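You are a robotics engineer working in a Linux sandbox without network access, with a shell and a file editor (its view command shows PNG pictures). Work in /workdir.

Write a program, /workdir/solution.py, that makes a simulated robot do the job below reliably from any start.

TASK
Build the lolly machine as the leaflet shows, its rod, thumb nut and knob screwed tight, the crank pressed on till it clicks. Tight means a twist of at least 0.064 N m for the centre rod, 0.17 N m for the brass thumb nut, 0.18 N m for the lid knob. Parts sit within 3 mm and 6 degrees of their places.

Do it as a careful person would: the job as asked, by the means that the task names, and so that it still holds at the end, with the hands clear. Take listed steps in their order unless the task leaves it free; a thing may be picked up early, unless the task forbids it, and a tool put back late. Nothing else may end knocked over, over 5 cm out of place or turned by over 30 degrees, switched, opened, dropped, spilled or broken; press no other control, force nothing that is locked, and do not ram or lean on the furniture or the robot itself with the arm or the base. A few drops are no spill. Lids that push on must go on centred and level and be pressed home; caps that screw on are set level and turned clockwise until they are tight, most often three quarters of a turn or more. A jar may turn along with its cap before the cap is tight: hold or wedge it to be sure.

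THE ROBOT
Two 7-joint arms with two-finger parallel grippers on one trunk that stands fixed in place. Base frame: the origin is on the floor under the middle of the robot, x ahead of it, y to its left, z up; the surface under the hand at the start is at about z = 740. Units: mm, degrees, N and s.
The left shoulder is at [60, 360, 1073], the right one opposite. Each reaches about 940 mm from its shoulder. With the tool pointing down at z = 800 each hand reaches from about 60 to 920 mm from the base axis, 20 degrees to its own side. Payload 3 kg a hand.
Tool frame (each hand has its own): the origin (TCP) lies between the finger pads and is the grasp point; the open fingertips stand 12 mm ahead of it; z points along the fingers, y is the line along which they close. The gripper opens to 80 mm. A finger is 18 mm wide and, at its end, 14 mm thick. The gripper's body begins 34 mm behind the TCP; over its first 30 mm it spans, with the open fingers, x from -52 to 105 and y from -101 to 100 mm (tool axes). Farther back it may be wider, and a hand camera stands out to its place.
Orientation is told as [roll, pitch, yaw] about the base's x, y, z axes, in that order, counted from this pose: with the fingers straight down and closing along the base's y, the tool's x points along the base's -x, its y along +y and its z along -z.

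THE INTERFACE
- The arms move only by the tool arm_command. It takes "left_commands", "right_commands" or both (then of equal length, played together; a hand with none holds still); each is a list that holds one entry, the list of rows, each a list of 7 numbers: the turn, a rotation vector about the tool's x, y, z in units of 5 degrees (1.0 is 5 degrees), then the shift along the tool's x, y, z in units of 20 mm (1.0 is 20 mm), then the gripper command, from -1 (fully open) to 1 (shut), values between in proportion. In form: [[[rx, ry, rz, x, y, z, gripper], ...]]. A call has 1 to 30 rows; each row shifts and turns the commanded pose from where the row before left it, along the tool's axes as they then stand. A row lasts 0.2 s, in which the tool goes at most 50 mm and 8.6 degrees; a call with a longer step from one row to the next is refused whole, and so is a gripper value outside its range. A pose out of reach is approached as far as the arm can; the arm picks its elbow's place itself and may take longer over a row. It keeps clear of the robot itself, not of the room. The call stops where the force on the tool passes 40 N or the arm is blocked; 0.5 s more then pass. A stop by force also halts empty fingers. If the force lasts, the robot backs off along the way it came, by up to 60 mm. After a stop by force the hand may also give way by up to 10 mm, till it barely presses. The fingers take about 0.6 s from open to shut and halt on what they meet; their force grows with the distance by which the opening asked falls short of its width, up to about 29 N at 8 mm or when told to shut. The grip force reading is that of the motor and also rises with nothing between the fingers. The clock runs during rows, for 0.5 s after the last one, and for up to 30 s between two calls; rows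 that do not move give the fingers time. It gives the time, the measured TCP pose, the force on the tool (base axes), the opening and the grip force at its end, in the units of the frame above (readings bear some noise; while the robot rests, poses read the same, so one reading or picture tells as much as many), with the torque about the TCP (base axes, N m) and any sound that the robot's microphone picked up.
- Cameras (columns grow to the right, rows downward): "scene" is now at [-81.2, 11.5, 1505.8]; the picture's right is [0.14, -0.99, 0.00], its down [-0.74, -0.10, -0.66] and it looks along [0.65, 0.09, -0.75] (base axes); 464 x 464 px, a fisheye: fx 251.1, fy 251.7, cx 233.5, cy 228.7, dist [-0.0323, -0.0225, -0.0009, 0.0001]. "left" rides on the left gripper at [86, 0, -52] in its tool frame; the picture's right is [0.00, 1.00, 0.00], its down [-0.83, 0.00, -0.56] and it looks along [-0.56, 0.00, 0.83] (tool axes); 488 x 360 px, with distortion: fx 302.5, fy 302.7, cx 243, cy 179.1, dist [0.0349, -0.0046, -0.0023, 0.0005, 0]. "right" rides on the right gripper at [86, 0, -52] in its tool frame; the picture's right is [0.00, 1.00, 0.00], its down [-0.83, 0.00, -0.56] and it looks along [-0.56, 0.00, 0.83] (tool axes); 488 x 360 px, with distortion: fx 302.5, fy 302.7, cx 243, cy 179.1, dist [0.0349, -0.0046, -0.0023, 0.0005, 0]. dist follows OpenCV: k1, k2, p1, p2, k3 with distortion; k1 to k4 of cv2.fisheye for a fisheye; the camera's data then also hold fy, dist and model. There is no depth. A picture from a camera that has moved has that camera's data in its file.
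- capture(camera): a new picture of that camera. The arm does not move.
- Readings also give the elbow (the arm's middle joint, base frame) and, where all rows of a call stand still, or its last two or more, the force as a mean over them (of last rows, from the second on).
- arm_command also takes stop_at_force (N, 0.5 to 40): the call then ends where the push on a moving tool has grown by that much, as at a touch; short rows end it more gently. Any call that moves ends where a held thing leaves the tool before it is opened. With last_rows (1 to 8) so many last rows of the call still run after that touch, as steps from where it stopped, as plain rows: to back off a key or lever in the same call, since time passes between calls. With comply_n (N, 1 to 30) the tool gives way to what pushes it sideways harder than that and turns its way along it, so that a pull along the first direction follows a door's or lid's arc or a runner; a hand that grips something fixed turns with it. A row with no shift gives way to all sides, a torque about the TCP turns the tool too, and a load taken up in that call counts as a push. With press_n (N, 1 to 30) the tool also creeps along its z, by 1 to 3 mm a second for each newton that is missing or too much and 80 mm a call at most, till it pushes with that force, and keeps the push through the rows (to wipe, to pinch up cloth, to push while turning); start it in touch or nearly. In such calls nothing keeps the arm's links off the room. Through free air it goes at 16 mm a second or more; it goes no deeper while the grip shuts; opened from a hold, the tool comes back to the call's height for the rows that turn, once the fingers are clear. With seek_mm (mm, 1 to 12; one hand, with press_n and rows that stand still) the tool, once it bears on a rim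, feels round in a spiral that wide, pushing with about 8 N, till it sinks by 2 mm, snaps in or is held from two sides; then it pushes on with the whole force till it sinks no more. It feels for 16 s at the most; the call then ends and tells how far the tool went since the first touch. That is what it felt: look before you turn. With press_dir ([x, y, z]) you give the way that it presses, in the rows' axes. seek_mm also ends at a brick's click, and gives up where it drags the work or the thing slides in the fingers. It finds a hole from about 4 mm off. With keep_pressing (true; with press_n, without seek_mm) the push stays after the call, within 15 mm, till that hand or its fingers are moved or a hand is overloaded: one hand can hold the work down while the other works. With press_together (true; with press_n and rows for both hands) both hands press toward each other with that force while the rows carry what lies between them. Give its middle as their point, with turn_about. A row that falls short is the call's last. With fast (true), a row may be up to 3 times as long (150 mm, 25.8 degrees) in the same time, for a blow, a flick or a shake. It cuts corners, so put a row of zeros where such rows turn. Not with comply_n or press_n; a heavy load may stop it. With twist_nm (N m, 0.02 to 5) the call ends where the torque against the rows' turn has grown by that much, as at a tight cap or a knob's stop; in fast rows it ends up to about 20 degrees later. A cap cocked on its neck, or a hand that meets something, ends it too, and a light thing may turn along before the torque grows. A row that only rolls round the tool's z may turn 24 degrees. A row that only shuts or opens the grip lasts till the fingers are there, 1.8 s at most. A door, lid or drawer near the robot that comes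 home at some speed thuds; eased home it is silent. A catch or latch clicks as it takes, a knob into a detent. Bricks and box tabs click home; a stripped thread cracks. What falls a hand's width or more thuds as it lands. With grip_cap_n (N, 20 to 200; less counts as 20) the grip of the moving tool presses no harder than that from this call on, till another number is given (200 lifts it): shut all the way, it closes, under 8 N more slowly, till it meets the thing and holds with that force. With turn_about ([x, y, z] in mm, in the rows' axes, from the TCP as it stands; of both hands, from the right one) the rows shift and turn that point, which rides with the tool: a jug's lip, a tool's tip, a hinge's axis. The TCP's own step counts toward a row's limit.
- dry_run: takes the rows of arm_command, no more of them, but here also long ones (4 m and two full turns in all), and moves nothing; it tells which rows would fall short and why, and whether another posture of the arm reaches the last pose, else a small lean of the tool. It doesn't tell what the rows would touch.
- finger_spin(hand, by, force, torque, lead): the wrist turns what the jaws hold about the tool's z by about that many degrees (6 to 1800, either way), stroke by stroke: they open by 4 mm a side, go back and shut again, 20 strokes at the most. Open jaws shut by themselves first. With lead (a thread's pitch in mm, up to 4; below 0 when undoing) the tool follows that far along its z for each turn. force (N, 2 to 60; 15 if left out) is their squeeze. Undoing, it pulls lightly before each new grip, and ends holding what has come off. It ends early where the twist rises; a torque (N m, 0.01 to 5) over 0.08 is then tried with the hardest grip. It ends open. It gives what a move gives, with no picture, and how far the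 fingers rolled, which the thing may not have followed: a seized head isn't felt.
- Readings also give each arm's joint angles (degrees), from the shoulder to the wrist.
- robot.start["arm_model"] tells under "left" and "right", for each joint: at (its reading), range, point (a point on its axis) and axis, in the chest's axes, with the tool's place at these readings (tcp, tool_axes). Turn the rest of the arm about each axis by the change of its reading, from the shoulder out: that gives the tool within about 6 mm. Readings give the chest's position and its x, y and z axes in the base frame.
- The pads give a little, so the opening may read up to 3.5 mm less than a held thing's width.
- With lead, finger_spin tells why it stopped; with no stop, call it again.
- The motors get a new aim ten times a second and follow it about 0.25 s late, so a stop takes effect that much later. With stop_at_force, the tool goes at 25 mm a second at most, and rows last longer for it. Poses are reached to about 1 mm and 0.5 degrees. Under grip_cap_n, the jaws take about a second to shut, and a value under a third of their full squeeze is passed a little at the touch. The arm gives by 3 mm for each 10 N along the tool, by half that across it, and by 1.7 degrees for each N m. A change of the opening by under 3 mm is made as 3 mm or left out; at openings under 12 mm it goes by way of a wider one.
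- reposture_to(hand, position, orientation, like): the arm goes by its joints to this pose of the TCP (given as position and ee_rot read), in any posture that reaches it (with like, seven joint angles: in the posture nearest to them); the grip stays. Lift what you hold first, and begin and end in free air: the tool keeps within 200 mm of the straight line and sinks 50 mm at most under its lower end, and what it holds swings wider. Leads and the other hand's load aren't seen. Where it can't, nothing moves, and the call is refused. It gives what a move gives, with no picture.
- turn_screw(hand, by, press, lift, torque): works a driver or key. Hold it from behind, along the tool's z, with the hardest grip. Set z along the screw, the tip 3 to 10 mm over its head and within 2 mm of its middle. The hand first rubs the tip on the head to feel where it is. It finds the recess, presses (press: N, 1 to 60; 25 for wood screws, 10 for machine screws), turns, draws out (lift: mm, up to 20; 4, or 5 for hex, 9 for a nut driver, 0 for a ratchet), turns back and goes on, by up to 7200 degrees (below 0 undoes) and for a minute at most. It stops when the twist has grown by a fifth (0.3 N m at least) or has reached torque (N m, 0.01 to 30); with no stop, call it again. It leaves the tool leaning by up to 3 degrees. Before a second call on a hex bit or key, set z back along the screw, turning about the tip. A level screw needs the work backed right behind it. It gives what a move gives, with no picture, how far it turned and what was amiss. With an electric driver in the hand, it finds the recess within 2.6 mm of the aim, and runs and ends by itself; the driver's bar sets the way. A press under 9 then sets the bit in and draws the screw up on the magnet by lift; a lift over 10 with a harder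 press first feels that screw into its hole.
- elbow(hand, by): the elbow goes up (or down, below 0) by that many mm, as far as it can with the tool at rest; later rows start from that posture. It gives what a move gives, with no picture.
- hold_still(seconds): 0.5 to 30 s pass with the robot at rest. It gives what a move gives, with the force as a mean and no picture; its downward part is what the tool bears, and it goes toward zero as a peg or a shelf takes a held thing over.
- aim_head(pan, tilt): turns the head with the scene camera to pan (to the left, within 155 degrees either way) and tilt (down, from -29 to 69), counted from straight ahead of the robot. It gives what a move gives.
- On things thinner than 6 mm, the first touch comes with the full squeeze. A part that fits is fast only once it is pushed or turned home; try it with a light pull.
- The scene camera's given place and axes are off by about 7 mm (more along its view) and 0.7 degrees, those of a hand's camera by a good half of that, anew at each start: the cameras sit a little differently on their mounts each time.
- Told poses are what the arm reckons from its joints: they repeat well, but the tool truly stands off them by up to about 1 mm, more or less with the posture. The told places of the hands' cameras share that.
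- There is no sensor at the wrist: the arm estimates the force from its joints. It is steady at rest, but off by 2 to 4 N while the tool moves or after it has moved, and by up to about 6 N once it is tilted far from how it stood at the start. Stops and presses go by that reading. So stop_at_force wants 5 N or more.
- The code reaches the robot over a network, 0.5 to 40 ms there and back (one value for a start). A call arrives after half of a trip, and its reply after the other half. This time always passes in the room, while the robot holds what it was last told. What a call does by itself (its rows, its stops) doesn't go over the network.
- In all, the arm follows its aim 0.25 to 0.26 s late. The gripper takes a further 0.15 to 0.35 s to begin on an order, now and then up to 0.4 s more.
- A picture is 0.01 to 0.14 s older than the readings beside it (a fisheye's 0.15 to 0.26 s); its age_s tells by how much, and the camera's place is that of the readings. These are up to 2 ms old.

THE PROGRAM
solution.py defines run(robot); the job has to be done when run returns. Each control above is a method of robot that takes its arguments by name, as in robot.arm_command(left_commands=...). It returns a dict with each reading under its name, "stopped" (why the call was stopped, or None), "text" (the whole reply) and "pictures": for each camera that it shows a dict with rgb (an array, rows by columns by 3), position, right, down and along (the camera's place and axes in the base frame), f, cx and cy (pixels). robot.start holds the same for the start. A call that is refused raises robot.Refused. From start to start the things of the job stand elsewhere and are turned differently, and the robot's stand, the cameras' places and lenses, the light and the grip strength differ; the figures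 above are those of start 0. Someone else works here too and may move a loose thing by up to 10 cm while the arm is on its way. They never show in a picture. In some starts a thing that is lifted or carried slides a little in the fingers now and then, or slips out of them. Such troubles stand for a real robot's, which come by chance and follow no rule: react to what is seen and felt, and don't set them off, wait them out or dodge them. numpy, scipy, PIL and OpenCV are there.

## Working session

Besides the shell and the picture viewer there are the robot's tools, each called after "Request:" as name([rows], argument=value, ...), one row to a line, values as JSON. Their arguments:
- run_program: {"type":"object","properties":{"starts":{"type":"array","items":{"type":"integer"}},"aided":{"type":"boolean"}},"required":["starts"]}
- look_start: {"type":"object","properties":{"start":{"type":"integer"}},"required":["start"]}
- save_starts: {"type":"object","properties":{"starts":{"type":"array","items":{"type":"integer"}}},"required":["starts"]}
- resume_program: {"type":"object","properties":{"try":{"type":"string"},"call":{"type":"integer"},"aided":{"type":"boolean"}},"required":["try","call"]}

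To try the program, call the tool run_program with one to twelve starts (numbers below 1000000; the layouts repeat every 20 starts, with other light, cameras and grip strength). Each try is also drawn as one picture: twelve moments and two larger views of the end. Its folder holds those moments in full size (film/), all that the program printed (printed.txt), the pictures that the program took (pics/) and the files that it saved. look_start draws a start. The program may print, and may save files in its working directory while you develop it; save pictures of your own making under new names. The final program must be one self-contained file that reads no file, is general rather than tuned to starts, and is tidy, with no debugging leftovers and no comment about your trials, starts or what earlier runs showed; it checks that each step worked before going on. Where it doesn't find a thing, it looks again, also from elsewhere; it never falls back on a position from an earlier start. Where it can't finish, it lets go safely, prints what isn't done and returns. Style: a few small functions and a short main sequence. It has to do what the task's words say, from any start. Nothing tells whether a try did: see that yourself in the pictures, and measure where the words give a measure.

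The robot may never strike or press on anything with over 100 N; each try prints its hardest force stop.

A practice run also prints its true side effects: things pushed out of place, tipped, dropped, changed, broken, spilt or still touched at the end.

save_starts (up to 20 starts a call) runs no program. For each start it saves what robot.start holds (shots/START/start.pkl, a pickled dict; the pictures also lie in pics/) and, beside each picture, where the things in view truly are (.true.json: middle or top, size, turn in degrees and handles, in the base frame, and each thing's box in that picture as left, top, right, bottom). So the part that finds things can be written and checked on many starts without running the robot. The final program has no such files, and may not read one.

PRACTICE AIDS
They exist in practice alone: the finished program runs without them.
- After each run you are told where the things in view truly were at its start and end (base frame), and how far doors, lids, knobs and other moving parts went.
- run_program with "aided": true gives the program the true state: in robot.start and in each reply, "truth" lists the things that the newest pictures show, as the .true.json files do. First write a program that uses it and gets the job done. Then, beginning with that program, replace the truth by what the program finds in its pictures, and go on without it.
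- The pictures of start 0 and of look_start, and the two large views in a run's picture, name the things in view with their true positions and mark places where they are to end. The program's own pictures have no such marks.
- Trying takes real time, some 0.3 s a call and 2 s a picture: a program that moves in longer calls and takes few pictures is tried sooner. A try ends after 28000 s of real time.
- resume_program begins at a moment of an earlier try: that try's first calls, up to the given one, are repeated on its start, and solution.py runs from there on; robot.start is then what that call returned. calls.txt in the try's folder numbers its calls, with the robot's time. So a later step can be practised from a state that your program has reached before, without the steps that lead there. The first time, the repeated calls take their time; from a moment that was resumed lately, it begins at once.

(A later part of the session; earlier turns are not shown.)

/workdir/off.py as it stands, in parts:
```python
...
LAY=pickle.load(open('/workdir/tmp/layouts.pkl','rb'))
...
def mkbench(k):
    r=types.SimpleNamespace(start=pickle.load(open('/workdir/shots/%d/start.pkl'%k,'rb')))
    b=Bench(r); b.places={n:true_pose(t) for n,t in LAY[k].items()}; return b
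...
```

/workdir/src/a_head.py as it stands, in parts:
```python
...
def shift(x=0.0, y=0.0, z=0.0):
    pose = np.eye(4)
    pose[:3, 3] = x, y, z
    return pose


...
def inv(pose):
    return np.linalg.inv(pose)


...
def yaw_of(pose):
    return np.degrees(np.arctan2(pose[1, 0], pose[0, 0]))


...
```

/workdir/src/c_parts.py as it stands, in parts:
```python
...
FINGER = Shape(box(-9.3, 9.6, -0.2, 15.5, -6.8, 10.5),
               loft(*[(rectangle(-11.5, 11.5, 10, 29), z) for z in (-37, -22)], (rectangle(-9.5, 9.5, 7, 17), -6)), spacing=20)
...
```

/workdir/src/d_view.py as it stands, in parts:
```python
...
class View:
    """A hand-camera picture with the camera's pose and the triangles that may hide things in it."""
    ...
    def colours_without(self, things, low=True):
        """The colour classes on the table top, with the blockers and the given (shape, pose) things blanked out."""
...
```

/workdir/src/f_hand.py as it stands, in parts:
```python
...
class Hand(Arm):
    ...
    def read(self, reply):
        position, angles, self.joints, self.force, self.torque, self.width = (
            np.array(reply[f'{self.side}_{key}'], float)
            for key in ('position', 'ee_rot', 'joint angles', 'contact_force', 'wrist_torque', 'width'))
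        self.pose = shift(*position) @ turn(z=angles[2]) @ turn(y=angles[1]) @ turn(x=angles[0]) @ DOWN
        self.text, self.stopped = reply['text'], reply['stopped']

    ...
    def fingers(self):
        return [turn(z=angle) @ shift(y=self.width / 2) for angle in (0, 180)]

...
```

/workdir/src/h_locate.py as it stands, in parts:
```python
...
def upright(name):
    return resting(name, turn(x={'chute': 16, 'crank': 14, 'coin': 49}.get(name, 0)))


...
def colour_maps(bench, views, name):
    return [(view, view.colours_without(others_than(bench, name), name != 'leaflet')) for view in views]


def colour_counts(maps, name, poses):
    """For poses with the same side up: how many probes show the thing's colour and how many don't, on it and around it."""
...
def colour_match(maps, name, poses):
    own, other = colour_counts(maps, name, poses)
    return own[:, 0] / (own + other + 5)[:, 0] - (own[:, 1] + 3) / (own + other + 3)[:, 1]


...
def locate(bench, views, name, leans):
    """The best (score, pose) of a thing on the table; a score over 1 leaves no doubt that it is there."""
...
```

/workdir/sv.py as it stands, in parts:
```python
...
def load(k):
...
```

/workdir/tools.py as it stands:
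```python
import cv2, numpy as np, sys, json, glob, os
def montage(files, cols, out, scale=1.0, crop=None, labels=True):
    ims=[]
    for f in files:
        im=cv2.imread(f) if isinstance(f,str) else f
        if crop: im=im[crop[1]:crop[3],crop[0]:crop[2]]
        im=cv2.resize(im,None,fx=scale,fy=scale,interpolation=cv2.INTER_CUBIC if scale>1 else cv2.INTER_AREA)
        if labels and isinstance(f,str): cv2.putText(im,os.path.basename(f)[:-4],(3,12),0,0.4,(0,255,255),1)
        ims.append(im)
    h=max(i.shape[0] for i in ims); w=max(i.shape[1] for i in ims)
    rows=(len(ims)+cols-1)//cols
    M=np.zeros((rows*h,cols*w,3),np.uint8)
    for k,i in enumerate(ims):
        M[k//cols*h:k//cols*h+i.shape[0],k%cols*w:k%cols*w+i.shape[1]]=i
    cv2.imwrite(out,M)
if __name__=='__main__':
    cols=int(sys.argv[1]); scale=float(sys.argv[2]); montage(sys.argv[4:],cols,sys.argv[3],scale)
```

Request:
run_program(starts=[200,202,204,206,208,210,212,215,216,217,218,219], aided=true)

```text
start 200: the program ran to its end; ended at 1508 s after 849 calls; force stops 0; side effects: none; picture: runs/050_start200/film.png
truly, at the start (base frame, mm): lolly machine body middle [476.0, 20.0, 798.0], turned -58.0 degrees; catch dish middle [497.0, 468.0, 749.0], turned -68.0 degrees; chute plate middle [622.0, 211.0, 752.0], turned 173.0 degrees; coin mechanism middle [475.0, 291.0, 771.0], turned -92.0 degrees; feed bowl middle [622.0, 395.0, 757.0], turned -34.0 degrees; portion rotor middle [748.0, -17.0, 750.0], turned 176.0 degrees; rotor guard middle [701.0, 242.0, 749.0], turned 65.0 degrees; globe seat middle [387.0, -187.0, 748.0], turned 73.0 degrees; clear globe middle [507.0, -395.0, 790.0], turned 104.0 degrees; globe top plate middle [617.0, -169.0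, 749.0], turned -135.0 degrees; domed lid middle [372.0, -322.0, 756.0], turned 22.0 degrees; crank handle middle [641.0, -6.0, 748.0], turned 41.0 degrees; centre rod middle [480.0, 205.0, 838.0], turned -92.0 degrees; brass thumb nut middle [664.0, -86.0, 747.0], turned 147.0 degrees; lid knob middle [543.0, -134.0, 751.0], turned 8.0 degrees; timber parts holder middle [483.0, 300.0, 757.0], turned -92.0 degrees
truly, at the end (base frame, mm): lolly machine body middle [489.0, 26.0, 798.0], turned -31.0 degrees; catch dish middle [459.0, -25.0, 757.0], turned 104.0 degrees; coin mechanism middle [471.0, -5.0, 817.0], turned -31.0 degrees; feed bowl middle [502.0, 50.0, 861.0], turned 129.0 degrees; portion rotor middle [502.0, 50.0, 859.0], turned 55.0 degrees; rotor guard middle [502.0, 50.0, 877.0], turned -21.0 degrees; globe seat middle [502.0, 49.0, 881.0], turned 168.0 degrees; clear globe middle [502.0, 49.0, 932.0], turned -121.0 degrees; domed lid middle [502.0, 49.0, 996.0], turned -130.0 degrees; crank handle middle [463.0, -18.0, 811.0], turned -31.0 degrees; centre rod middle [503.0, 50.0, 937.0], turned 135.0 degrees; lid knob middle [503.0, 50.0, 1023.0], turned 112.0 degrees

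start 202: the program ran to its end; ended at 1591 s after 923 calls; force stops 0; side effects: none; picture: runs/050_start202/film.png
truly, at the start (base frame, mm): lolly machine body middle [647.0, -18.0, 798.0], turned -94.0 degrees; catch dish middle [795.0, -144.0, 749.0], turned -37.0 degrees; chute plate middle [447.0, -14.0, 752.0], turned -41.0 degrees; coin mechanism middle [496.0, 169.0, 771.0], turned -89.0 degrees; feed bowl middle [712.0, 156.0, 757.0], turned -131.0 degrees; portion rotor middle [670.0, 299.0, 750.0], turned -35.0 degrees; rotor guard middle [425.0, 176.0, 749.0], turned 3.0 degrees; globe seat middle [589.0, -395.0, 748.0], turned 45.0 degrees; clear globe middle [785.0, -305.0, 790.0], turned -35.0 degrees; globe top plate middle [721.0, -442.0, 749.0], turned 49.0 degrees; domed lid middle [668.0, -139.0, 756.0], turned 87.0 degrees; crank handle middle [602.0, 343.0, 748.0], turned 103.0 degrees; centre rod middle [506.0, 84.0, 838.0], turned -89.0 degrees; brass thumb nut middle [460.0, -155.0, 747.0], turned -55.0 degrees; lid knob middle [569.0, -162.0, 751.0], turned -50.0 degrees; timber parts holder middle [505.0, 179.0, 757.0], turned -89.0 degrees
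truly, at the end (base frame, mm): lolly machine body middle [675.0, -26.0, 798.0], turned -107.0 degrees; lid knob middle [701.0, -34.0, 1023.0], turned -25.0 degrees

start 204: the program ran to its end; ended at 1389 s after 780 calls; force stops 0; side effects: none; picture: runs/050_start204/film.png
truly, at the start (base frame, mm): lolly machine body middle [701.0, -252.0, 798.0], turned -101.0 degrees; catch dish middle [706.0, -11.0, 749.0], turned 85.0 degrees; chute plate middle [578.0, 168.0, 752.0], turned -159.0 degrees; coin mechanism middle [461.0, 114.0, 771.0], turned -90.0 degrees; feed bowl middle [689.0, 105.0, 757.0], turned 52.0 degrees; portion rotor middle [695.0, -96.0, 750.0], turned -165.0 degrees; rotor guard middle [814.0, 124.0, 749.0], turned 86.0 degrees; globe seat middle [446.0, -280.0, 748.0], turned -50.0 degrees; clear globe middle [584.0, -509.0, 790.0], turned -80.0 degrees; globe top plate middle [498.0, -143.0, 749.0], turned 154.0 degrees; domed lid middle [818.0, -403.0, 756.0], turned -84.0 degrees; crank handle middle [575.0, -70.0, 748.0], turned 54.0 degrees; centre rod middle [469.0, 29.0, 838.0], turned -90.0 degrees; lid knob middle [591.0, -344.0, 751.0], turned 6.0 degrees; timber parts holder middle [469.0, 124.0, 757.0], turned -90.0 degrees
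truly, at the end (base frame, mm): lolly machine body middle [601.0, -230.0, 798.0], turned -121.0 degrees; feed bowl middle [624.0, -243.0, 861.0], turned -115.0 degrees; portion rotor middle [624.0, -243.0, 859.0], turned 163.0 degrees; rotor guard middle [624.0, -243.0, 877.0], turned 55.0 degrees; globe seat middle [625.0, -243.0, 881.0], turned -55.0 degrees; clear globe middle [624.0, -243.0, 932.0], turned 85.0 degrees; globe top plate middle [624.0, -243.0, 984.0], turned -24.0 degrees; domed lid middle [624.0, -244.0, 996.0], turned -40.0 degrees; centre rod middle [624.0, -244.0, 937.0], turned -116.0 degrees; brass thumb nut middle [624.0, -244.0, 1000.0], turned -163.0 degrees; lid knob middle [624.0, -244.0, 1023.0], turned -71.0 degrees

start 206: the program ran to its end; ended at 1627 s after 920 calls; force stops 0; side effects: none; picture: runs/050_start206/film.png
truly, at the start (base frame, mm): lolly machine body middle [661.0, -79.0, 798.0], turned -99.0 degrees; catch dish middle [389.0, -102.0, 749.0], turned 44.0 degrees; chute plate middle [322.0, -3.0, 752.0], turned 23.0 degrees; coin mechanism middle [357.0, 221.0, 771.0], turned -86.0 degrees; feed bowl middle [483.0, 158.0, 757.0], turned -63.0 degrees; portion rotor middle [603.0, 157.0, 750.0], turned -152.0 degrees; rotor guard middle [472.0, -18.0, 749.0], turned 29.0 degrees; globe seat middle [500.0, -124.0, 748.0], turned -180.0 degrees; clear globe middle [537.0, -422.0, 790.0], turned 121.0 degrees; globe top plate middle [508.0, -235.0, 749.0], turned -171.0 degrees; domed lid middle [613.0, -223.0, 756.0], turned -2.0 degrees; centre rod middle [371.0, 136.0, 838.0], turned -86.0 degrees; lid knob middle [305.0, -293.0, 751.0], turned 174.0 degrees; timber parts holder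 middle [365.0, 231.0, 757.0], turned -86.0 degrees; lolly machine leaflet middle [826.0, 314.0, 873.0], turned -78.0 degrees
truly, at the end (base frame, mm): lolly machine body middle [635.0, -36.0, 798.0], turned -122.0 degrees; catch dish middle [585.0, -4.0, 757.0], turned -115.0 degrees; coin mechanism middle [604.0, -17.0, 817.0], turned -122.0 degrees; feed bowl middle [659.0, -51.0, 861.0], turned 66.0 degrees; portion rotor middle [658.0, -51.0, 859.0], turned -18.0 degrees; rotor guard middle [659.0, -50.0, 877.0], turned 37.0 degrees; globe seat middle [658.0, -51.0, 881.0], turned -148.0 degrees; clear globe middle [658.0, -52.0, 932.0], turned -107.0 degrees; domed lid middle [659.0, -51.0, 996.0], turned 131.0 degrees; crank handle middle [592.0, -9.0, 811.0], turned -122.0 degrees; centre rod middle [658.0, -50.0, 937.0], turned -15.0 degrees; brass thumb nut middle [658.0, -50.0, 1000.0], turned 114.0 degrees; lid knob middle [658.0, -50.0, 1023.0], turned -124.0 degrees

start 208: the program ran to its end; ended at 1630 s after 952 calls; force stops 0; side effects: none; picture: runs/050_start208/film.png
truly, at the start (base frame, mm): lolly machine body middle [519.0, 20.0, 798.0], turned 60.0 degrees; catch dish middle [681.0, 11.0, 749.0], turned 19.0 degrees; chute plate middle [524.0, 426.0, 752.0], turned 125.0 degrees; coin mechanism middle [492.0, 238.0, 771.0], turned -91.0 degrees; feed bowl middle [611.0, 382.0, 757.0], turned -34.0 degrees; portion rotor middle [706.0, 338.0, 750.0], turned -85.0 degrees; rotor guard middle [699.0, 176.0, 749.0], turned 142.0 degrees; globe seat middle [815.0, -227.0, 748.0], turned -173.0 degrees; clear globe middle [604.0, -370.0, 790.0], turned 108.0 degrees; globe top plate middle [615.0,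 -158.0, 749.0], turned 131.0 degrees; domed lid middle [788.0, -121.0, 756.0], turned 48.0 degrees; crank handle middle [729.0, 96.0, 748.0], turned -49.0 degrees; centre rod middle [498.0, 153.0, 838.0], turned -91.0 degrees; brass thumb nut middle [602.0, 147.0, 747.0], turned -65.0 degrees; timber parts holder middle [501.0, 248.0, 757.0], turned -91.0 degrees; lolly machine leaflet middle [918.0, 199.0, 873.0], turned -98.0 degrees
truly, at the end (base frame, mm): lolly machine body middle [543.0, -40.0, 798.0], turned -52.0 degrees; catch dish middle [497.0, -77.0, 757.0], turned -80.0 degrees; coin mechanism middle [515.0, -63.0, 817.0], turned -52.0 degrees; feed bowl middle [564.0, -22.0, 861.0], turned 90.0 degrees; portion rotor middle [565.0, -23.0, 859.0], turned 28.0 degrees; rotor guard middle [565.0, -23.0, 877.0], turned -86.0 degrees; globe seat middle [564.0, -23.0, 881.0], turned 59.0 degrees; clear globe middle [565.0, -23.0, 932.0], turned 178.0 degrees; globe top plate middle [565.0, -23.0, 984.0], turned 106.0 degrees; domed lid middle [565.0, -23.0, 996.0], turned -4.0 degrees; crank handle middle [504.0, -72.0, 811.0], turned -52.0 degrees; centre rod middle [564.0, -23.0, 937.0], turned -111.0 degrees; brass thumb nut middle [564.0, -23.0, 1000.0], turned 29.0 degrees; lid knob middle [564.0, -23.0, 1023.0], turned -35.0 degrees

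start 210: the program ran to its end; ended at 1401 s after 806 calls; force stops 0; side effects: none; picture: runs/050_start210/film.png
truly, at the start (base frame, mm): lolly machine body middle [811.0, 85.0, 798.0], turned 84.0 degrees; catch dish middle [444.0, 173.0, 749.0], turned -175.0 degrees; chute plate middle [638.0, 326.0, 752.0], turned -82.0 degrees; coin mechanism middle [409.0, 381.0, 771.0], turned -103.0 degrees; feed bowl middle [556.0, 163.0, 757.0], turned -90.0 degrees; portion rotor middle [448.0, 19.0, 750.0], turned 118.0 degrees; rotor guard middle [626.0, 54.0, 749.0], turned -148.0 degrees; globe seat middle [834.0, -76.0, 748.0], turned 23.0 degrees; clear globe middle [684.0, -270.0, 790.0], turned 107.0 degrees; globe top plate middle [411.0, -76.0, 749.0], turned 95.0 degrees; domed lid middle [672.0, -103.0, 756.0], turned 150.0 degrees; crank handle middle [655.0, 393.0, 748.0], turned -62.0 degrees; centre rod middle [398.0, 296.0, 838.0], turned -103.0 degrees; brass thumb nut middle [556.0, -52.0, 747.0], turned 97.0 degrees; lid knob middle [494.0, -192.0, 751.0], turned 130.0 degrees; timber parts holder middle [420.0, 389.0, 757.0], turned -103.0 degrees
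truly, at the end (base frame, mm): lolly machine body middle [674.0, 186.0, 798.0], turned -151.0 degrees; catch dish middle [645.0, 238.0, 757.0], turned -3.0 degrees; chute plate middle [657.0, 216.0, 780.0], turned -151.0 degrees; coin mechanism middle [656.0, 218.0, 817.0], turned -151.0 degrees; feed bowl middle [688.0, 163.0, 861.0], turned -79.0 degrees; portion rotor middle [687.0, 163.0, 859.0], turned -64.0 degrees; rotor guard middle [687.0, 163.0, 877.0], turned -104.0 degrees; globe seat middle [688.0, 163.0, 881.0], turned 35.0 degrees; clear globe middle [688.0, 163.0, 932.0], turned -178.0 degrees; domed lid middle [688.0, 162.0, 996.0], turned 165.0 degrees; crank handle middle [648.0, 231.0, 811.0], turned -151.0 degrees; centre rod middle [687.0, 163.0, 937.0], turned 62.0 degrees; lid knob middle [687.0, 163.0, 1023.0], turned 126.0 degrees

start 212: the program ran to its end; ended at 1782 s after 1030 calls; force stops 0; side effects: none; picture: runs/050_start212/film.png
truly, at the start (base frame, mm): lolly machine body middle [583.0, 88.0, 798.0], turned -96.0 degrees; catch dish middle [573.0, 252.0, 749.0], turned 5.0 degrees; chute plate middle [436.0, 75.0, 752.0], turned -126.0 degrees; coin mechanism middle [373.0, 276.0, 771.0], turned -90.0 degrees; feed bowl middle [655.0, 264.0, 757.0], turned -23.0 degrees; portion rotor middle [658.0, -47.0, 750.0], turned 62.0 degrees; rotor guard middle [618.0, 397.0, 749.0], turned -72.0 degrees; globe seat middle [597.0, -344.0, 748.0], turned -151.0 degrees; clear globe middle [499.0, -153.0, 790.0], turned 166.0 degrees; globe top plate middle [812.0, -188.0, 749.0], turned -63.0 degrees; domed lid middle [785.0, -33.0, 756.0], turned 110.0 degrees; crank handle middle [658.0, 187.0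, 748.0], turned -3.0 degrees; centre rod middle [380.0, 191.0, 838.0], turned -90.0 degrees; lid knob middle [478.0, -19.0, 751.0], turned 59.0 degrees; timber parts holder middle [381.0, 286.0, 757.0], turned -90.0 degrees
truly, at the end (base frame, mm): lolly machine body middle [598.0, 98.0, 798.0], turned -149.0 degrees; catch dish middle [567.0, 149.0, 757.0], turned -24.0 degrees; chute plate middle [579.0, 127.0, 780.0], turned -148.0 degrees; coin mechanism middle [579.0, 129.0, 817.0], turned -149.0 degrees; feed bowl middle [612.0, 76.0, 861.0], turned 139.0 degrees; portion rotor middle [612.0, 75.0, 859.0], turned -117.0 degrees; rotor guard middle [612.0, 75.0, 877.0], turned 79.0 degrees; globe seat middle [613.0, 76.0, 881.0], turned 62.0 degrees; clear globe middle [613.0, 77.0, 932.0], turned -163.0 degrees; domed lid middle [613.0, 76.0, 996.0], turned 81.0 degrees; crank handle middle [571.0, 141.0, 811.0], turned -149.0 degrees; centre rod middle [612.0, 75.0, 937.0], turned 32.0 degrees; lid knob middle [612.0, 75.0, 1023.0], turned -112.0 degrees

start 215: the program ran to its end; ended at 1445 s after 825 calls; force stops 0; side effects: none; picture: runs/050_start215/film.png
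truly, at the start (base frame, mm): lolly machine body middle [511.0, -135.0, 798.0], turned -86.0 degrees; catch dish middle [674.0, -48.0, 749.0], turned 155.0 degrees; chute plate middle [614.0, 80.0, 752.0], turned 12.0 degrees; coin mechanism middle [420.0, 197.0, 771.0], turned -104.0 degrees; feed bowl middle [705.0, 187.0, 757.0], turned 54.0 degrees; portion rotor middle [754.0, -158.0, 750.0], turned 61.0 degrees; rotor guard middle [553.0, 187.0, 749.0], turned -123.0 degrees; globe seat middle [384.0, 20.0, 748.0], turned -30.0 degrees; clear globe middle [498.0, -477.0, 790.0], turned 99.0 degrees; globe top plate middle [327.0, -444.0, 749.0], turned 149.0 degrees; domed lid middle [544.0, -350.0, 756.0], turned -30.0 degrees; crank handle middle [585.0, 19.0, 748.0], turned 50.0 degrees; centre rod middle [407.0, 113.0, 838.0], turned -104.0 degrees; timber parts holder middle [431.0, 205.0, 757.0], turned -104.0 degrees
truly, at the end (base frame, mm): feed bowl middle [544.0, -134.0, 861.0], turned 26.0 degrees; portion rotor middle [543.0, -134.0, 859.0], turned -117.0 degrees; rotor guard middle [543.0, -134.0, 877.0], turned 45.0 degrees; globe seat middle [544.0, -135.0, 881.0], turned -58.0 degrees; clear globe middle [543.0, -134.0, 932.0], turned 72.0 degrees; domed lid middle [544.0, -134.0, 996.0], turned -12.0 degrees; centre rod middle [543.0, -134.0, 937.0], turned -129.0 degrees; lid knob middle [543.0, -134.0, 1023.0], turned -119.0 degrees

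start 216: the program ran to its end; ended at 1411 s after 799 calls; force stops 0; side effects: none; picture: runs/050_start216/film.png
truly, at the start (base frame, mm): lolly machine body middle [636.0, -106.0, 798.0], turned 93.0 degrees; catch dish middle [565.0, 58.0, 749.0], turned 53.0 degrees; chute plate middle [626.0, 202.0, 752.0], turned 162.0 degrees; coin mechanism middle [407.0, 157.0, 771.0], turned -77.0 degrees; feed bowl middle [508.0, 394.0, 757.0], turned 85.0 degrees; portion rotor middle [286.0, -28.0, 750.0], turned -33.0 degrees; rotor guard middle [608.0, 332.0, 749.0], turned 95.0 degrees; globe seat middle [383.0, -222.0, 748.0], turned -23.0 degrees; clear globe middle [742.0, -308.0, 790.0], turned -105.0 degrees; globe top plate middle [427.0, -350.0, 749.0], turned -139.0 degrees; domed lid middle [548.0, -250.0, 756.0], turned 158.0 degrees; crank handle middle [419.0, 433.0, 748.0], turned 128.0 degrees; centre rod middle [435.0, 76.0, 838.0], turned -77.0 degrees; brass thumb nut middle [483.0, -148.0, 747.0], turned 10.0 degrees; lolly machine leaflet middle [843.0, 173.0, 873.0], turned -92.0 degrees; timber parts holder middle [413.0, 169.0, 757.0], turned -77.0 degrees
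truly, at the end (base frame, mm): feed bowl middle [613.0, -107.0, 861.0], turned -159.0 degrees; portion rotor middle [612.0, -107.0, 859.0], turned -136.0 degrees; rotor guard middle [613.0, -107.0, 877.0], turned 36.0 degrees; globe seat middle [613.0, -107.0, 881.0], turned 8.0 degrees; clear globe middle [613.0, -108.0, 932.0], turned 107.0 degrees; globe top plate middle [613.0, -108.0, 984.0], turned -110.0 degrees; centre rod middle [612.0, -107.0, 937.0], turned 18.0 degrees

start 217: the program ran to its end; ended at 1425 s after 831 calls; force stops 0; side effects: none; picture: runs/050_start217/film.png
truly, at the start (base frame, mm): lolly machine body middle [668.0, 20.0, 798.0], turned -161.0 degrees; catch dish middle [404.0, 51.0, 749.0], turned -12.0 degrees; chute plate middle [569.0, 368.0, 752.0], turned -74.0 degrees; coin mechanism middle [452.0, 303.0, 771.0], turned -93.0 degrees; feed bowl middle [581.0, 459.0, 757.0], turned 92.0 degrees; portion rotor middle [539.0, 212.0, 750.0], turned 95.0 degrees; rotor guard middle [740.0, 202.0, 749.0], turned 87.0 degrees; globe seat middle [796.0, -163.0, 748.0], turned 165.0 degrees; clear globe middle [660.0, -364.0, 790.0], turned -95.0 degrees; globe top plate middle [354.0, -170.0, 749.0], turned 33.0 degrees; domed lid middle [457.0, -227.0, 756.0], turned 24.0 degrees; crank handle middle [411.0, 519.0, 748.0], turned 119.0 degrees; centre rod middle [455.0, 218.0, 838.0], turned -93.0 degrees; lid knob middle [531.0, -7.0, 751.0], turned -26.0 degrees; timber parts holder middle [461.0, 313.0, 757.0], turned -93.0 degrees; lolly machine leaflet middle [935.0, 325.0, 873.0], turned -89.0 degrees
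truly, at the end (base frame, mm): lolly machine body middle [671.0, 19.0, 798.0], turned -162.0 degrees; catch dish middle [653.0, 76.0, 757.0], turned 49.0 degrees; coin mechanism middle [660.0, 53.0, 817.0], turned -162.0 degrees; feed bowl middle [680.0, -6.0, 861.0], turned -133.0 degrees; portion rotor middle [680.0, -6.0, 859.0], turned -67.0 degrees; rotor guard middle [680.0, -6.0, 877.0], turned -180.0 degrees; globe seat middle [681.0, -6.0, 881.0], turned 76.0 degrees; clear globe middle [680.0, -7.0, 932.0], turned -32.0 degrees; globe top plate middle [679.0, -7.0, 984.0], turned -97.0 degrees; domed lid middle [680.0, -6.0, 996.0], turned -94.0 degrees; crank handle middle [655.0, 67.0, 811.0], turned -162.0 degrees; centre rod middle [680.0, -6.0, 937.0], turned -144.0 degrees; brass thumb nut middle [680.0, -6.0, 1000.0], turned -90.0 degrees; lid knob middle [680.0, -6.0, 1023.0], turned 161.0 degrees

start 218: the program ran to its end; ended at 1456 s after 812 calls; force stops 0; side effects: none; picture: runs/050_start218/film.png
truly, at the start (base frame, mm): lolly machine body middle [589.0, 87.0, 798.0], turned -90.0 degrees; catch dish middle [696.0, 479.0, 749.0], turned -59.0 degrees; chute plate middle [425.0, 155.0, 752.0], turned 14.0 degrees; coin mechanism middle [424.0, 360.0, 771.0], turned -91.0 degrees; feed bowl middle [552.0, 456.0, 757.0], turned 73.0 degrees; portion rotor middle [654.0, 203.0, 750.0], turned -149.0 degrees; rotor guard middle [687.0, 337.0, 749.0], turned -64.0 degrees; globe seat middle [572.0, -47.0, 748.0], turned 118.0 degrees; clear globe middle [709.0, -289.0, 790.0], turned 32.0 degrees; globe top plate middle [427.0, -244.0, 749.0], turned -66.0 degrees; domed lid middle [416.0, -92.0, 756.0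], turned -84.0 degrees; crank handle middle [578.0, 253.0, 748.0], turned -145.0 degrees; centre rod middle [431.0, 274.0, 838.0], turned -91.0 degrees; lid knob middle [555.0, -130.0, 751.0], turned -109.0 degrees; timber parts holder middle [433.0, 369.0, 757.0], turned -91.0 degrees
truly, at the end (base frame, mm): lolly machine body middle [593.0, 87.0, 798.0], turned -93.0 degrees; catch dish middle [533.0, 90.0, 757.0], turned 44.0 degrees; coin mechanism middle [557.0, 88.0, 817.0], turned -93.0 degrees; feed bowl middle [619.0, 87.0, 861.0], turned -113.0 degrees; portion rotor middle [619.0, 87.0, 859.0], turned -17.0 degrees; rotor guard middle [620.0, 87.0, 877.0], turned 68.0 degrees; globe seat middle [620.0, 87.0, 881.0], turned 129.0 degrees; clear globe middle [620.0, 88.0, 932.0], turned 90.0 degrees; domed lid middle [620.0, 85.0, 997.0], turned 170.0 degrees; crank handle middle [542.0, 89.0, 811.0], turned -93.0 degrees; centre rod middle [620.0, 86.0, 937.0], turned -108.0 degrees; lid knob middle [620.0, 86.0, 1024.0], turned -128.0 degrees; timber parts holder middle [432.0, 369.0, 757.0], turned -91.0 degrees

start 219: the program ran to its end; ended at 1587 s after 917 calls; force stops 0; side effects: none; picture: runs/050_start219/film.png
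truly, at the start (base frame, mm): lolly machine body middle [688.0, -52.0, 798.0], turned 85.0 degrees; catch dish middle [559.0, 367.0, 749.0], turned -28.0 degrees; chute plate middle [683.0, 225.0, 752.0], turned 66.0 degrees; coin mechanism middle [376.0, 200.0, 771.0], turned -64.0 degrees; feed bowl middle [375.0, 25.0, 757.0], turned -69.0 degrees; portion rotor middle [611.0, 100.0, 750.0], turned -32.0 degrees; rotor guard middle [507.0, 465.0, 749.0], turned -60.0 degrees; globe seat middle [483.0, -405.0, 748.0], turned -76.0 degrees; clear globe middle [584.0, -291.0, 790.0], turned -169.0 degrees; globe top plate middle [503.0, -72.0, 749.0], turned 76.0 degrees; domed lid middle [710.0, -387.0, 756.0], turned 130.0 degrees; crank handle middle [475.0, 45.0, 748.0], turned -103.0 degrees; centre rod middle [420.0, 126.0, 838.0], turned -64.0 degrees; brass thumb nut middle [824.0, -149.0, 747.0], turned 114.0 degrees; lid knob middle [444.0, -235.0, 751.0], turned 124.0 degrees; timber parts holder middle [379.0, 212.0, 757.0], turned -64.0 degrees
truly, at the end (base frame, mm): lolly machine body middle [627.0, -6.0, 798.0], turned -74.0 degrees; catch dish middle [569.0, -22.0, 757.0], turned 84.0 degrees; coin mechanism middle [592.0, -15.0, 817.0], turned -74.0 degrees; feed bowl middle [652.0, 2.0, 861.0], turned -130.0 degrees; portion rotor middle [653.0, 2.0, 859.0], turned 102.0 degrees; rotor guard middle [653.0, 2.0, 877.0], turned 151.0 degrees; globe seat middle [653.0, 1.0, 881.0], turned 116.0 degrees; clear globe middle [652.0, 2.0, 932.0], turned -79.0 degrees; domed lid middle [652.0, 2.0, 996.0], turned 55.0 degrees; crank handle middle [578.0, -19.0, 811.0], turned -74.0 degrees; centre rod middle [653.0, 2.0, 937.0], turned 153.0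 degrees; lid knob middle [653.0, 2.0, 1023.0], turned 125.0 degrees
```

```bash
cd /workdir; ./ev 050 'SLID|SURVEY' 140 | head -90
```

```text
== 050_start200
45 SURVEY OFF leaflet [ 0.41 4.91 0. 0. 0. -0.15]
78 not ready dish -99 [0. 0. 1.] dish left 30.53 38.12 [0. 0. 1.]
574 load seat d088 [-1.17 -0.34 -0.48 0.1 0.61 2.21] 0.33 0.74 1.6 SLID
848 DONE
== 050_start202
63 SURVEY OFF leaflet [-1.72 5.3 0.01 0. 0. 0.09]
85 load body d008 [-0.3 0.11 -0.12 -0.26 -2.25 -4.51] 0.26 0.55 5.3 SLID
273 load crank d042 [ 2.19 0.09 -2.04 0.02 3.32 0.39] 0.42 0.79 39.2 SLID
549 load seat d089 [-0.1 -0.78 0.33 2.32 -0.04 0.38] 0.4 0.66 2.2 SLID
760 TROUBLE the knob slipped out of the fingers [ 602.64 -137.03 862.73]
761 NOW knob [724, -123, 753] -54 164
786 not ready knob -99 [ 0.02 0.02 -1. ] knob right 12.54 55.31 [0. 1. 0.05]
803 load knob d132 [-0.17 0.11 0.47 -0.81 0.18 0.22] 0.23 0.45 26.9 SLID
829 not ready knob -99 [ 0. 1. -0.] knob left 13.76 43.72 [0. 0.21 0.98]
847 load knob d139 [0.22 0.01 0.56 0.04 0.18 0.04] 0.26 0.56 26.3 SLID
922 DONE
== 050_start204
63 SURVEY OFF coin [-0.11 3. -0.36 0. -0.07 -1.95]
63 SURVEY OFF holder [-0.18 3.95 0.01 0. 0. -1.95]
63 SURVEY OFF leaflet [1.53 2.33 0. 0. 0. 0.61]
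779 DONE
== 050_start206
63 SURVEY OFF leaflet [623.18 158.42 0. 0. 0. -12.93]
241 not ready crank -30.44 [0. 0.24 0.97] crank right 16.76 28.83 [0. 0.24 0.97]
322 load crank d049 [ 5.75 -0.08 -5.39 -0.32 -6.75 -0.61] 0.41 0.69 39.2 SLID
813 load lid d120 [-0.46 0.47 1.51 0.19 -1.06 0.47] 0.36 0.69 66.8 SLID
819 load lid d121 [-1.03 -0.04 0.48 0.63 0.78 0.24] 0.39 0.7 66.8 SLID
919 DONE
== 050_start208
67 SURVEY OFF coin [ 0.87 2.38 -0.33 0. -0.08 -2.24]
67 SURVEY OFF holder [ 0.95 2.56 0.01 0. 0. -2.24]
119 load dish d012 [-0.51 0.13 0.81 0.84 -0.22 0.02] 0.29 0.62 40 SLID
259 TROUBLE the crank is not where it was
260 NOW crank [729, 96, 748] -49 104
301 load crank d046 [-0.34 -0.1 1.29 -0.08 2.21 -0.03] 0.17 0.69 39.1 SLID
544 TROUBLE the guard slipped out of the fingers [653.58 126.44 789.88]
545 NOW guard [672, 139, 749] 115 0
748 TROUBLE the nut is not where it was
749 NOW nut [671, 207, 747] -76 0
883 load knob d141 [ 0.86 -0.1 1.03 -0.37 -0.73 -0.02] 0.09 0.31 27.3 SLID
951 DONE
== 050_start210
67 SURVEY OFF leaflet [ 0.61 3.68 0.02 0. 0. -0.05]
805 DONE
== 050_start212
67 SURVEY OFF leaflet [ 3.12 3.07 0.01 0. 0. -0.44]
118 load dish d012 [-1.15 0.32 0.96 0.34 -0.03 -0.02] 0.39 0.63 39.8 SLID
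251 not ready crank -99 [0. 0.24 0.97] crank left 12.37 36.57 [0. 0.24 0.97]
268 load crank d039 [-0.18 0.03 -0.47 0.27 -0.17 -0.12] 0.15 0.24 39.1 SLID
311 load crank d047 [ 0.74 -0.03 -0.98 -0.32 4.26 -0.19] 0.4 0.7 39.1 SLID
367 TROUBLE the rod slipped out of the fingers [380.52 190.28 791.47]
368 NOW rod [380, 190, 838] -91 0
485 load bowl d076 [ 3.03 -0.42 -0.63 0.73 -0.16 0.24] 0.22 0.53 5.1 SLID
712 TROUBLE the plate slipped out of the fingers [ 811.7 -188.96 759.94]
713 NOW plate [814, -187, 749] -56 0
851 TROUBLE the nut slipped out of the fingers [453.87 -6.33 830.09]
852 NOW nut [424, -51, 752] 61 148
1029 DONE
== 050_start215
45 SURVEY OFF leaflet [ 1.71 2.78 0.01 0. 0. -0.03]
345 TROUBLE the bowl slipped out of the fingers [661.46 45.94 919.9 ]
346 NOW bowl [672, 78, 757] 41 0
507 load seat d079 [-0.08 -0.28 -0.51 3.55 -0.91 0.11] 0.44 0.8 2.2 SLID
731 load knob d115 [ 2.94 -0.12 -1.53 -0.38 -4.27 -0.05] 0.4 0.66 27.2 SLID
824 DONE
== 050_start216
63 SURVEY OFF leaflet [0.69 2.8 0.02 0. 0. 0.09]
798 DONE
== 050_start217
63 SURVEY OFF leaflet [ 1.71 5.08 0.01 0. 0. -0.6 ]
75 TROUBLE the dish is not where it was
76 NOW dish [467, -13, 749] -12 0
256 load crank d042 [ 1.19 -0.07 -0.33 -0.15 1.76 -0.55] 0.46 0.7 39.1 SLID
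762 load knob d122 [ 1.91 0.08 -0.39 0.17 -0.66 -0.19] 0.26 0.47 26.2 SLID
830 DONE
== 050_start218
84 SURVEY OFF leaflet [687.08 149.85 0. 0. 0. -8.66]
230 not ready crank -11.13 [0. 0.24 0.97] crank left 27.99 38.93 [0. 0.24 0.97]
429 load bowl d065 [ 2.05 0.01 -0.39 -0.08 -0.94 0.84] 0.29 0.46 5.1 SLID
777 load knob d127 [ 1.8 -0.03 -1.37 -0.13 -6.18 -0.09] 0.36 0.64 27.2 SLID
811 DONE
== 050_start219
45 SURVEY OFF leaflet [ 2.06 2.52 0.02 0. 0. -0.59]
69 load body d004 [-0.23 -0.19 -1.29 0.4 -1.79 4.58] 0.34 0.7 5.4 SLID
220 not ready crank -6.11 [0. 0.24 0.97] crank right 28.17 31.74 [0. 0.24 0.97]
517 TROUBLE the guard is not where it was
518 NOW guard [437, 464, 749] -58 0
916 DONE
```

```bash
cd /workdir && grep -E "TRUTH (lid|knob|plate|globe|nut)" runs/050*/log.txt | sed -e 's/runs.050_start//' -e 's/.log.txt:[^T]*TRUTH//' -e 's/yaw [-0-9.]* //' -e 's/ @.*//' -e 's/  */ /g' | awk '{a[$1]=a[$1] " |" substr($0,4)} END {for (k in a) print k a[k]}' | sort | sed -e 's/\[[0-9]*\. [0-9]*\.\]//g' -e 's/tilt /t/g'; grep -E "lid|plate|knob" runs/050_start218/log.txt | grep -vE "spun|finger_spin" | cut -c1-140 | tail -32; grep -E "leaflet" runs/050_start2{06,18}/log.txt | cut -c1-170
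```

```text
200 | globe [ -0.48 -0.81 192. ] t0  | plate [ -0.37 0.62 244. ] t0  | nut [ 0.35 1.18 260. ] t0  | lid [ 0.49 -0.6 256. ] t0  | knob [ 0.61 1.47 283. ] t0 
202 | globe [ -1.58 0.39 192. ] t0  | plate [ 0.02 0.33 244. ] t0  | nut [ 0.34 -0.14 260. ] t0  | lid [ -0.82 0.01 256. ] t0  | knob [ 0.75 -0.89 283. ] t0 
204 | globe [ -0.69 -0.84 192. ] t0  | plate [ -0.11 -0.7 244. ] t0  | nut [ -0.4 -0.55 260. ] t0  | lid [ -0.39 -0.33 256. ] t0  | knob [ 0.35 -0.19 283. ] t0 
206 | globe [ 1.66 1.18 192. ] t0  | plate [ 0.2 0.01 244. ] t0  | nut [ -0.65 -0.54 260. ] t0  | lid [ -0.84 0.8 256. ] t0  | knob [ -0.98 -0.69 283. ] t0 
208 | globe [ 0.48 -0.65 192. ] t0  | plate [ 0.31 0.35 244. ] t0  | nut [ 0.4 0.1 260. ] t0  | lid [ 0.21 0.35 256. ] t0  | knob [ -0.77 -0.89 283. ] t0 
210 | globe [ -1.24 0.76 192. ] t0  | plate [ -0.1 0.18 244. ] t0  | nut [ 0.46 0.13 260. ] t0  | lid [ -0.15 0.53 256. ] t0  | knob [ 0.16 -0. 283. ] t0 
212 | globe [ -1.47 -1.01 192. ] t0  | plate [ -2.77 -0.53 244. ] t0  | nut [ -0.09 -0.41 260. ] t180  | lid [ -1.43 -0.48 256. ] t0  | knob [ 0.21 -0.27 283. ] t0 
215 | globe [ 1.54 1.02 192.16] t0  | plate [ -0.68 0.13 244.16] t0  | nut [ -0.01 0.43 260.16] t0  | lid [ -0.15 0.61 256.16] t0  | knob [ -0.46 -0.27 283.16] t0 
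216 | globe [ 0.11 0.97 192. ] t0  | plate [ 0.07 -0.54 244. ] t0  | nut [ -0.48 -1.05 260. ] t0  | lid [ -0.61 -0.55 256. ] t0  | knob [ 0.02 -0.37 283. ] t0 
217 | globe [ -0.39 -0.11 191.94] t0  | plate [ -0.29 -0.04 243.94] t0  | nut [ -0.21 -0.94 259.94] t0  | lid [ -0.55 0.26 255.94] t0  | knob [ -0.41 -0.22 282.94] t0 
218 | globe [ -1.32 0.25 192.04] t0  | plate [ 0.68 1.09 244.04] t0  | nut [ 0.58 0.93 260.04] t0  | lid [ -0.28 0.59 257.04] t2  | knob [ -0.59 1.31 284.04] t0 
219 | globe [ 1.11 0.72 192. ] t0  | plate [ -0.18 0.87 244. ] t0  | nut [ 0.31 0.71 260. ] t0  | lid [ 0.59 0.7 256. ] t0  | knob [ 0.1 1.26 283. ] t0 
[642 1001s] measure plate d104 [-0.61 -0.54 -0.01  0.    0.   -0.  ] 0.78 0.8
[646 1005s] measure plate d105 [-0.12  0.13 -0.02  0.    0.   -0.  ] 0.73 0.7
[652 1011s] gripped plate  20.8 22 [-0.3  0.7  0.9]
[654 1011s] load plate d106 [-0.09  0.21 -0.01 -0.03 -0.33  0.02] 0.73 0.72 20.8 
[657 1018s] fed plate  [ 0.62 -0.63 80.28] [ 0.5  0.6 -0.1] 0
[660 1020s] load plate d107 [ 0.    0.07  0.    0.18 -0.02 -0.01] 0.62 0.63 20.8 
[670 1036s] fed plate  [0.17 0.42 0.28] [0.  0.1 0.2] 0
[676 1043s] inspect plate d110 [ 1.04 -0.02 -0.03 -0.07  0.62 -0.  ] 0.72
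[676 1043s] TRUTH plate [  0.68   1.09 244.04] yaw 51.53 tilt 0 [236. 253.] @ 676
[677 1045s] SAVED plate
[729 1278s] plan lid  left 36.18 60.79 0
[734 1286s] measure lid d118 [-0.19 -0.2   0.01  0.    0.    0.  ] 0.65 0.65
[738 1289s] measure lid d119 [-0.08  0.03  0.    0.    0.    0.  ] 0.67 0.69
[742 1294s] gripped lid  67.5 68 [-0.5  0.8 -0.6]
[744 1295s] load lid d120 [ 0.44  0.53  0.02  0.11  0.03 -0.02] 0.68 0.73 67.5 
[747 1301s] fed lid  [ 0.03  0.13 75.58] [ 0.2  1.3 -2. ] 0
[750 1303s] load lid d121 [ 0.01 -0.05  0.11 -0.01 -0.23  0.03] 0.7 0.75 67.5 
[754 1315s] fed lid  [0.38 0.09 1.49] [-0.3  1.2  0.2] 0
[760 1320s] inspect lid d124 [ 0.74  0.18 -0.1  -0.03  0.33 -0.  ] 0.78
[760 1320s] TRUTH lid [ -0.28   0.59 257.04] yaw -98.1 tilt 2 [240. 275.] @ 760
[761 1322s] SAVED lid
[761 1322s] plan knob  left 47.63 56.26 0
[766 1328s] measure knob d125 [ 0.08 -0.04 -0.02  0.    0.   -0.  ] 0.84 0.84
[770 1332s] measure knob d126 [-0.04  0.17 -0.06  0.    0.   -0.  ] 0.81 0.72
[775 1337s] gripped knob  27.2 28 [-0.3  1.3 -0.6]
[777 1338s] load knob d127 [ 1.8  -0.03 -1.37 -0.13 -6.18 -0.09] 0.36 0.64 27.2 SLID
[780 1343s] fed knob  [ 1.03 -0.36 42.17] [-0.9 -1.5  0.5] 0
[783 1345s] load knob d128 [ 0.    0.02  0.62 -0.02 -0.02 -0.  ] 0.59 0.73 27.2 
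[792 1356s] fed knob  [-0.54  0.46  5.26] [ 0.9  2.5 -0.6] 0
[808 1446s] inspect knob d131 [0.49 0.02 0.21 0.07 0.04 0.  ] 0.85
[808 1446s] TRUTH knob [ -0.59   1.31 284.04] yaw -35.68 tilt 0 [273. 295.] @ 808
[809 1448s] SAVED knob
runs/050_start206/log.txt:[44 42s] found leaflet  1.03
runs/050_start206/log.txt:[63 88s] SURVEY OFF leaflet [623.18 158.42   0.     0.     0.   -12.93]
runs/050_start218/log.txt:[44 42s] found leaflet  0.94
runs/050_start218/log.txt:[84 133s] SURVEY OFF leaflet [687.08 149.85   0.     0.     0.    -8.66]
```

```bash
cd /workdir && ls runs/050_start206/pics | head -30 | tr '\n' ' '; grep -n "def survey" -A14 dimfit.py; python3 - <<'E'
import cv2,glob,numpy as np
fs=[f for f in sorted(glob.glob('runs/050_start206/pics/*.png')) if 'scene' not in f][2:12]
ims=[cv2.resize(cv2.imread(f),(300,221)) for f in fs]
cv2.imwrite('tmp/m.png',np.vstack([np.hstack(ims[:5]),np.hstack(ims[5:])]))
E
```

```text
000_left.json 000_left.png 000_right.json 000_right.png 000_scene.json 000_scene.png 007_right.json 007_right.png 012_right.json 012_right.png 016_right.json 016_right.png 021_right.json 021_right.png 025_right.json 025_right.png 032_left.json 032_left.png 037_left.json 037_left.png 042_left.json 042_left.png 046_left.json 046_left.png 051_left.json 051_left.png 058_right.json 058_right.png 063_right.json 063_right.png 98:def survey(k): return pickle.load(open(glob.glob('/workdir/runs/00[789]_start%d/survey.pkl'%(k+20))[0],'rb'))
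```

View /workdir/tmp/m.png

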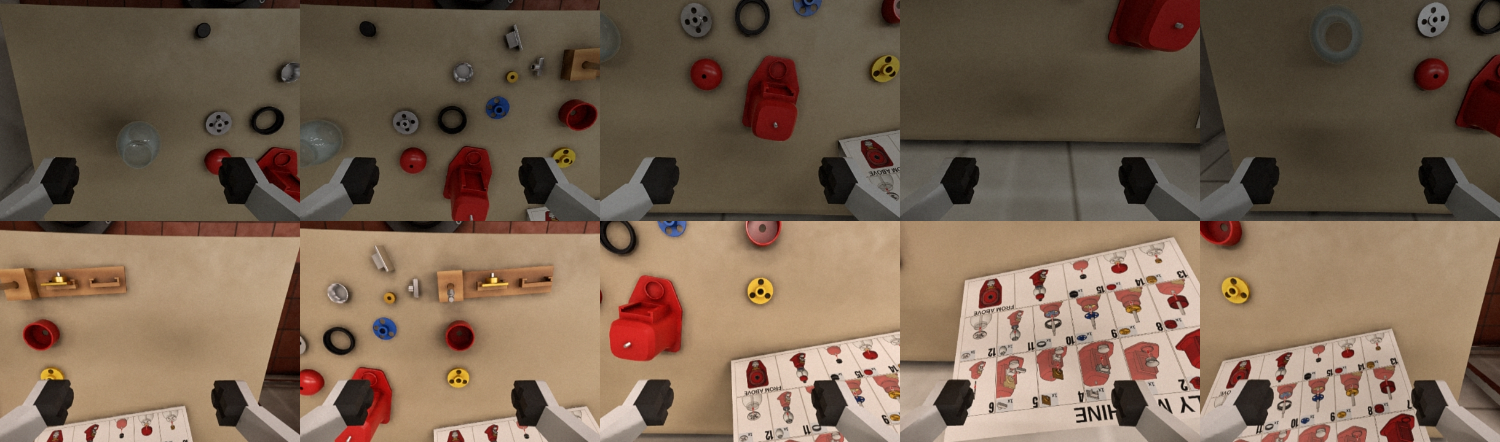

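```bash
cd /workdir && cat runs/050_start206/pics/007_right.json | head -c 500; cat >> off.py <<'E'
def survey_views(run):
    import json
    h=mkbench(0).hands[0]; views=[]
    for f in [f for f in sorted(glob.glob('/workdir/runs/%s/pics/[0-9][0-9][0-9]_*t.png'%run)) if '/000_' not in f][:10]:
        p=json.load(open(f[:-3]+'json')); p['rgb']=cv2.imread(f)[...,::-1].copy(); c=shift(*p['position'])
        c[:3,:3]=Rotation.from_matrix(np.transpose([p[k] for k in ('right','down','along')])).as_matrix()
        views.append(View(p,c,[(FINGER,c@inv(h.mount)@x) for x in h.fingers()]))
    return views
E
cat > tmp/w2.py <<'E'
exec(open('off.py').read())
K=int(os.environ['K']); out=[]
runs=[d.split('/')[-1] for d in sorted(glob.glob('runs/0[2-5]*')) if os.path.exists(d+'/log.txt') and 'found leaflet' in open(d+'/log.txt').read(3000)]
for run in runs[K::2]:
    k=int(run.split('start')[1])%20; b=mkbench(k); T=b.places['leaflet']; b.places={}
    views=survey_views(run)
    if len(views)<10: continue
    s,p=locate(b,views,'leaflet',[upright('leaflet')])
    low=[(v,v.colours_without([])) for v in views]
    out.append((run,k,round(s,2),round(np.linalg.norm((p-T)[:3,3])),int(colour_counts(low,'leaflet',p[None])[0][0,0]),round(colour_match(low,'leaflet',p[None])[0],2),round(colour_match(low,'leaflet',T[None])[0],2),round(colour_match(colour_maps(b,views,'leaflet'),'leaflet',T[None])[0],2)))
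pickle.dump(out,open('tmp/leaf%d.pkl'%K,'wb'))
E
time (K=0 OMP_NUM_THREADS=1 python3 - < tmp/w2.py &  K=1 OMP_NUM_THREADS=1 python3 - < tmp/w2.py ; wait); cat > tmp/w3.py <<'E'
import pickle
R=sum([pickle.load(open('tmp/leaf%d.pkl'%k,'rb')) for k in (0,1)],[]); print(len(R))
for key in 2,3,6:
    print('by',key)
    for r in sorted(R,key=lambda r:r[key]*(-1 if key==3 else 1))[:6]: print(*r)
E
python3 tmp/w3.py
```

```text
{"position": [328.9, -401.0, 1152.2], "right": [0.0018, 1.0, 0.001], "down": [0.9457, -0.0021, 0.3251], "along": [0.3251, 0.0004, -0.9457], "f": 302.5, "cx": 243.0, "cy": 179.1, "fy": 302.7, "dist": [0.0349, -0.0046, -0.0023, 0.0005, 0], "model": "radial", "age_s": 0.039}Traceback (most recent call last):
  File "<stdin>", line 5, in <module>
KeyError: 'leaflet'
Traceback (most recent call last):
  File "<stdin>", line 5, in <module>
KeyError: 'leaflet'

real	1m13.426s
user	1m29.457s
sys	0m8.837s
Traceback (most recent call last):
  File "/workdir/tmp/w3.py", line 2, in <module>
    R=sum([pickle.load(open('tmp/leaf%d.pkl'%k,'rb')) for k in (0,1)],[]); print(len(R))
                       ~~~~^^^^^^^^^^^^^^^^^^^^^^^^^
FileNotFoundError: [Errno 2] No such file or directory: 'tmp/leaf0.pkl'
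```

```bash
cd /workdir && cat > tmp/w2.py <<'E'
exec(open('off.py').read())
K=int(os.environ['K']); out=[]
runs=[d.split('/')[-1] for d in sorted(glob.glob('runs/0[2-5]*')) if os.path.exists(d+'/log.txt') and 'found leaflet' in open(d+'/log.txt').read(3000)]
for run in runs[K::2]:
    k=int(run.split('start')[1])%20; b=mkbench(k); T=b.places.get('leaflet'); b.places={}
    views=survey_views(run)
    if len(views)<10: continue
    s,p=locate(b,views,'leaflet',[upright('leaflet')]); T=p if T is None else T
    low=[(v,v.colours_without([])) for v in views]
    out.append((run,k,round(s,2),round(np.linalg.norm((p-T)[:3,3])),int(colour_counts(low,'leaflet',p[None])[0][0,0]),round(colour_match(low,'leaflet',p[None])[0],2),round(colour_match(low,'leaflet',T[None])[0],2),round(colour_match(colour_maps(b,views,'leaflet'),'leaflet',T[None])[0],2),p[:2,3].round(),round(yaw_of(p))))
pickle.dump(out,open('tmp/leaf%d.pkl'%K,'wb'))
print([k for k in range(20) if 'leaflet' not in LAY[k]])
E
time (K=0 OMP_NUM_THREADS=1 python3 - < tmp/w2.py &  K=1 OMP_NUM_THREADS=1 python3 - < tmp/w2.py ; wait); python3 tmp/w3.py
```

```text
[8]
[8]
92
by 2
047_start185 5 0.56 982 0 -0.17 0.21 0.24 [ 297. -560.] -52
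046_start166 6 0.86 4 149 0.54 0.53 0.51 [829. 313.] -79
039_start123 3 0.87 6 169 0.59 0.62 0.52 [790. 342.] -97
050_start216 16 0.88 5 146 0.58 0.54 0.48 [845. 178.] -92
034_start106 6 0.88 6 142 0.57 0.57 0.53 [830. 310.] -79
043_start143 3 0.88 5 166 0.62 0.6 0.52 [787. 341.] -97
by 3
047_start185 5 0.56 982 0 -0.17 0.21 0.24 [ 297. -560.] -52
039_start120 0 1.04 791 2 0.08 0.57 0.53 [1121. -454.] -96
039_start127 7 0.97 670 0 -0.05 0.52 0.52 [1057. -523.] -92
039_start126 6 1.02 649 0 -0.06 0.55 0.52 [1115. -267.] -91
050_start215 15 0.93 481 1 -0.02 0.51 0.51 [1115. -299.] -96
043_start140 0 1.06 13 119 0.55 0.56 0.52 [910. 299.] -87
by 6
047_start185 5 0.56 982 0 -0.17 0.21 0.24 [ 297. -560.] -52
050_start212 12 0.92 7 75 0.34 0.34 0.37 [905. 339.] -81
050_start202 2 0.95 9 91 0.51 0.46 0.43 [991. 119.] -77
042_start130 10 0.95 7 101 0.55 0.47 0.44 [888. 470.] -89
042_start135 15 1.11 7 113 0.61 0.48 0.48 [911. 128.] -105
046_start164 4 0.99 8 97 0.52 0.48 0.45 [974.   8.] -96
real	3m20.604s
user	6m1.153s
sys	0m32.498s
```

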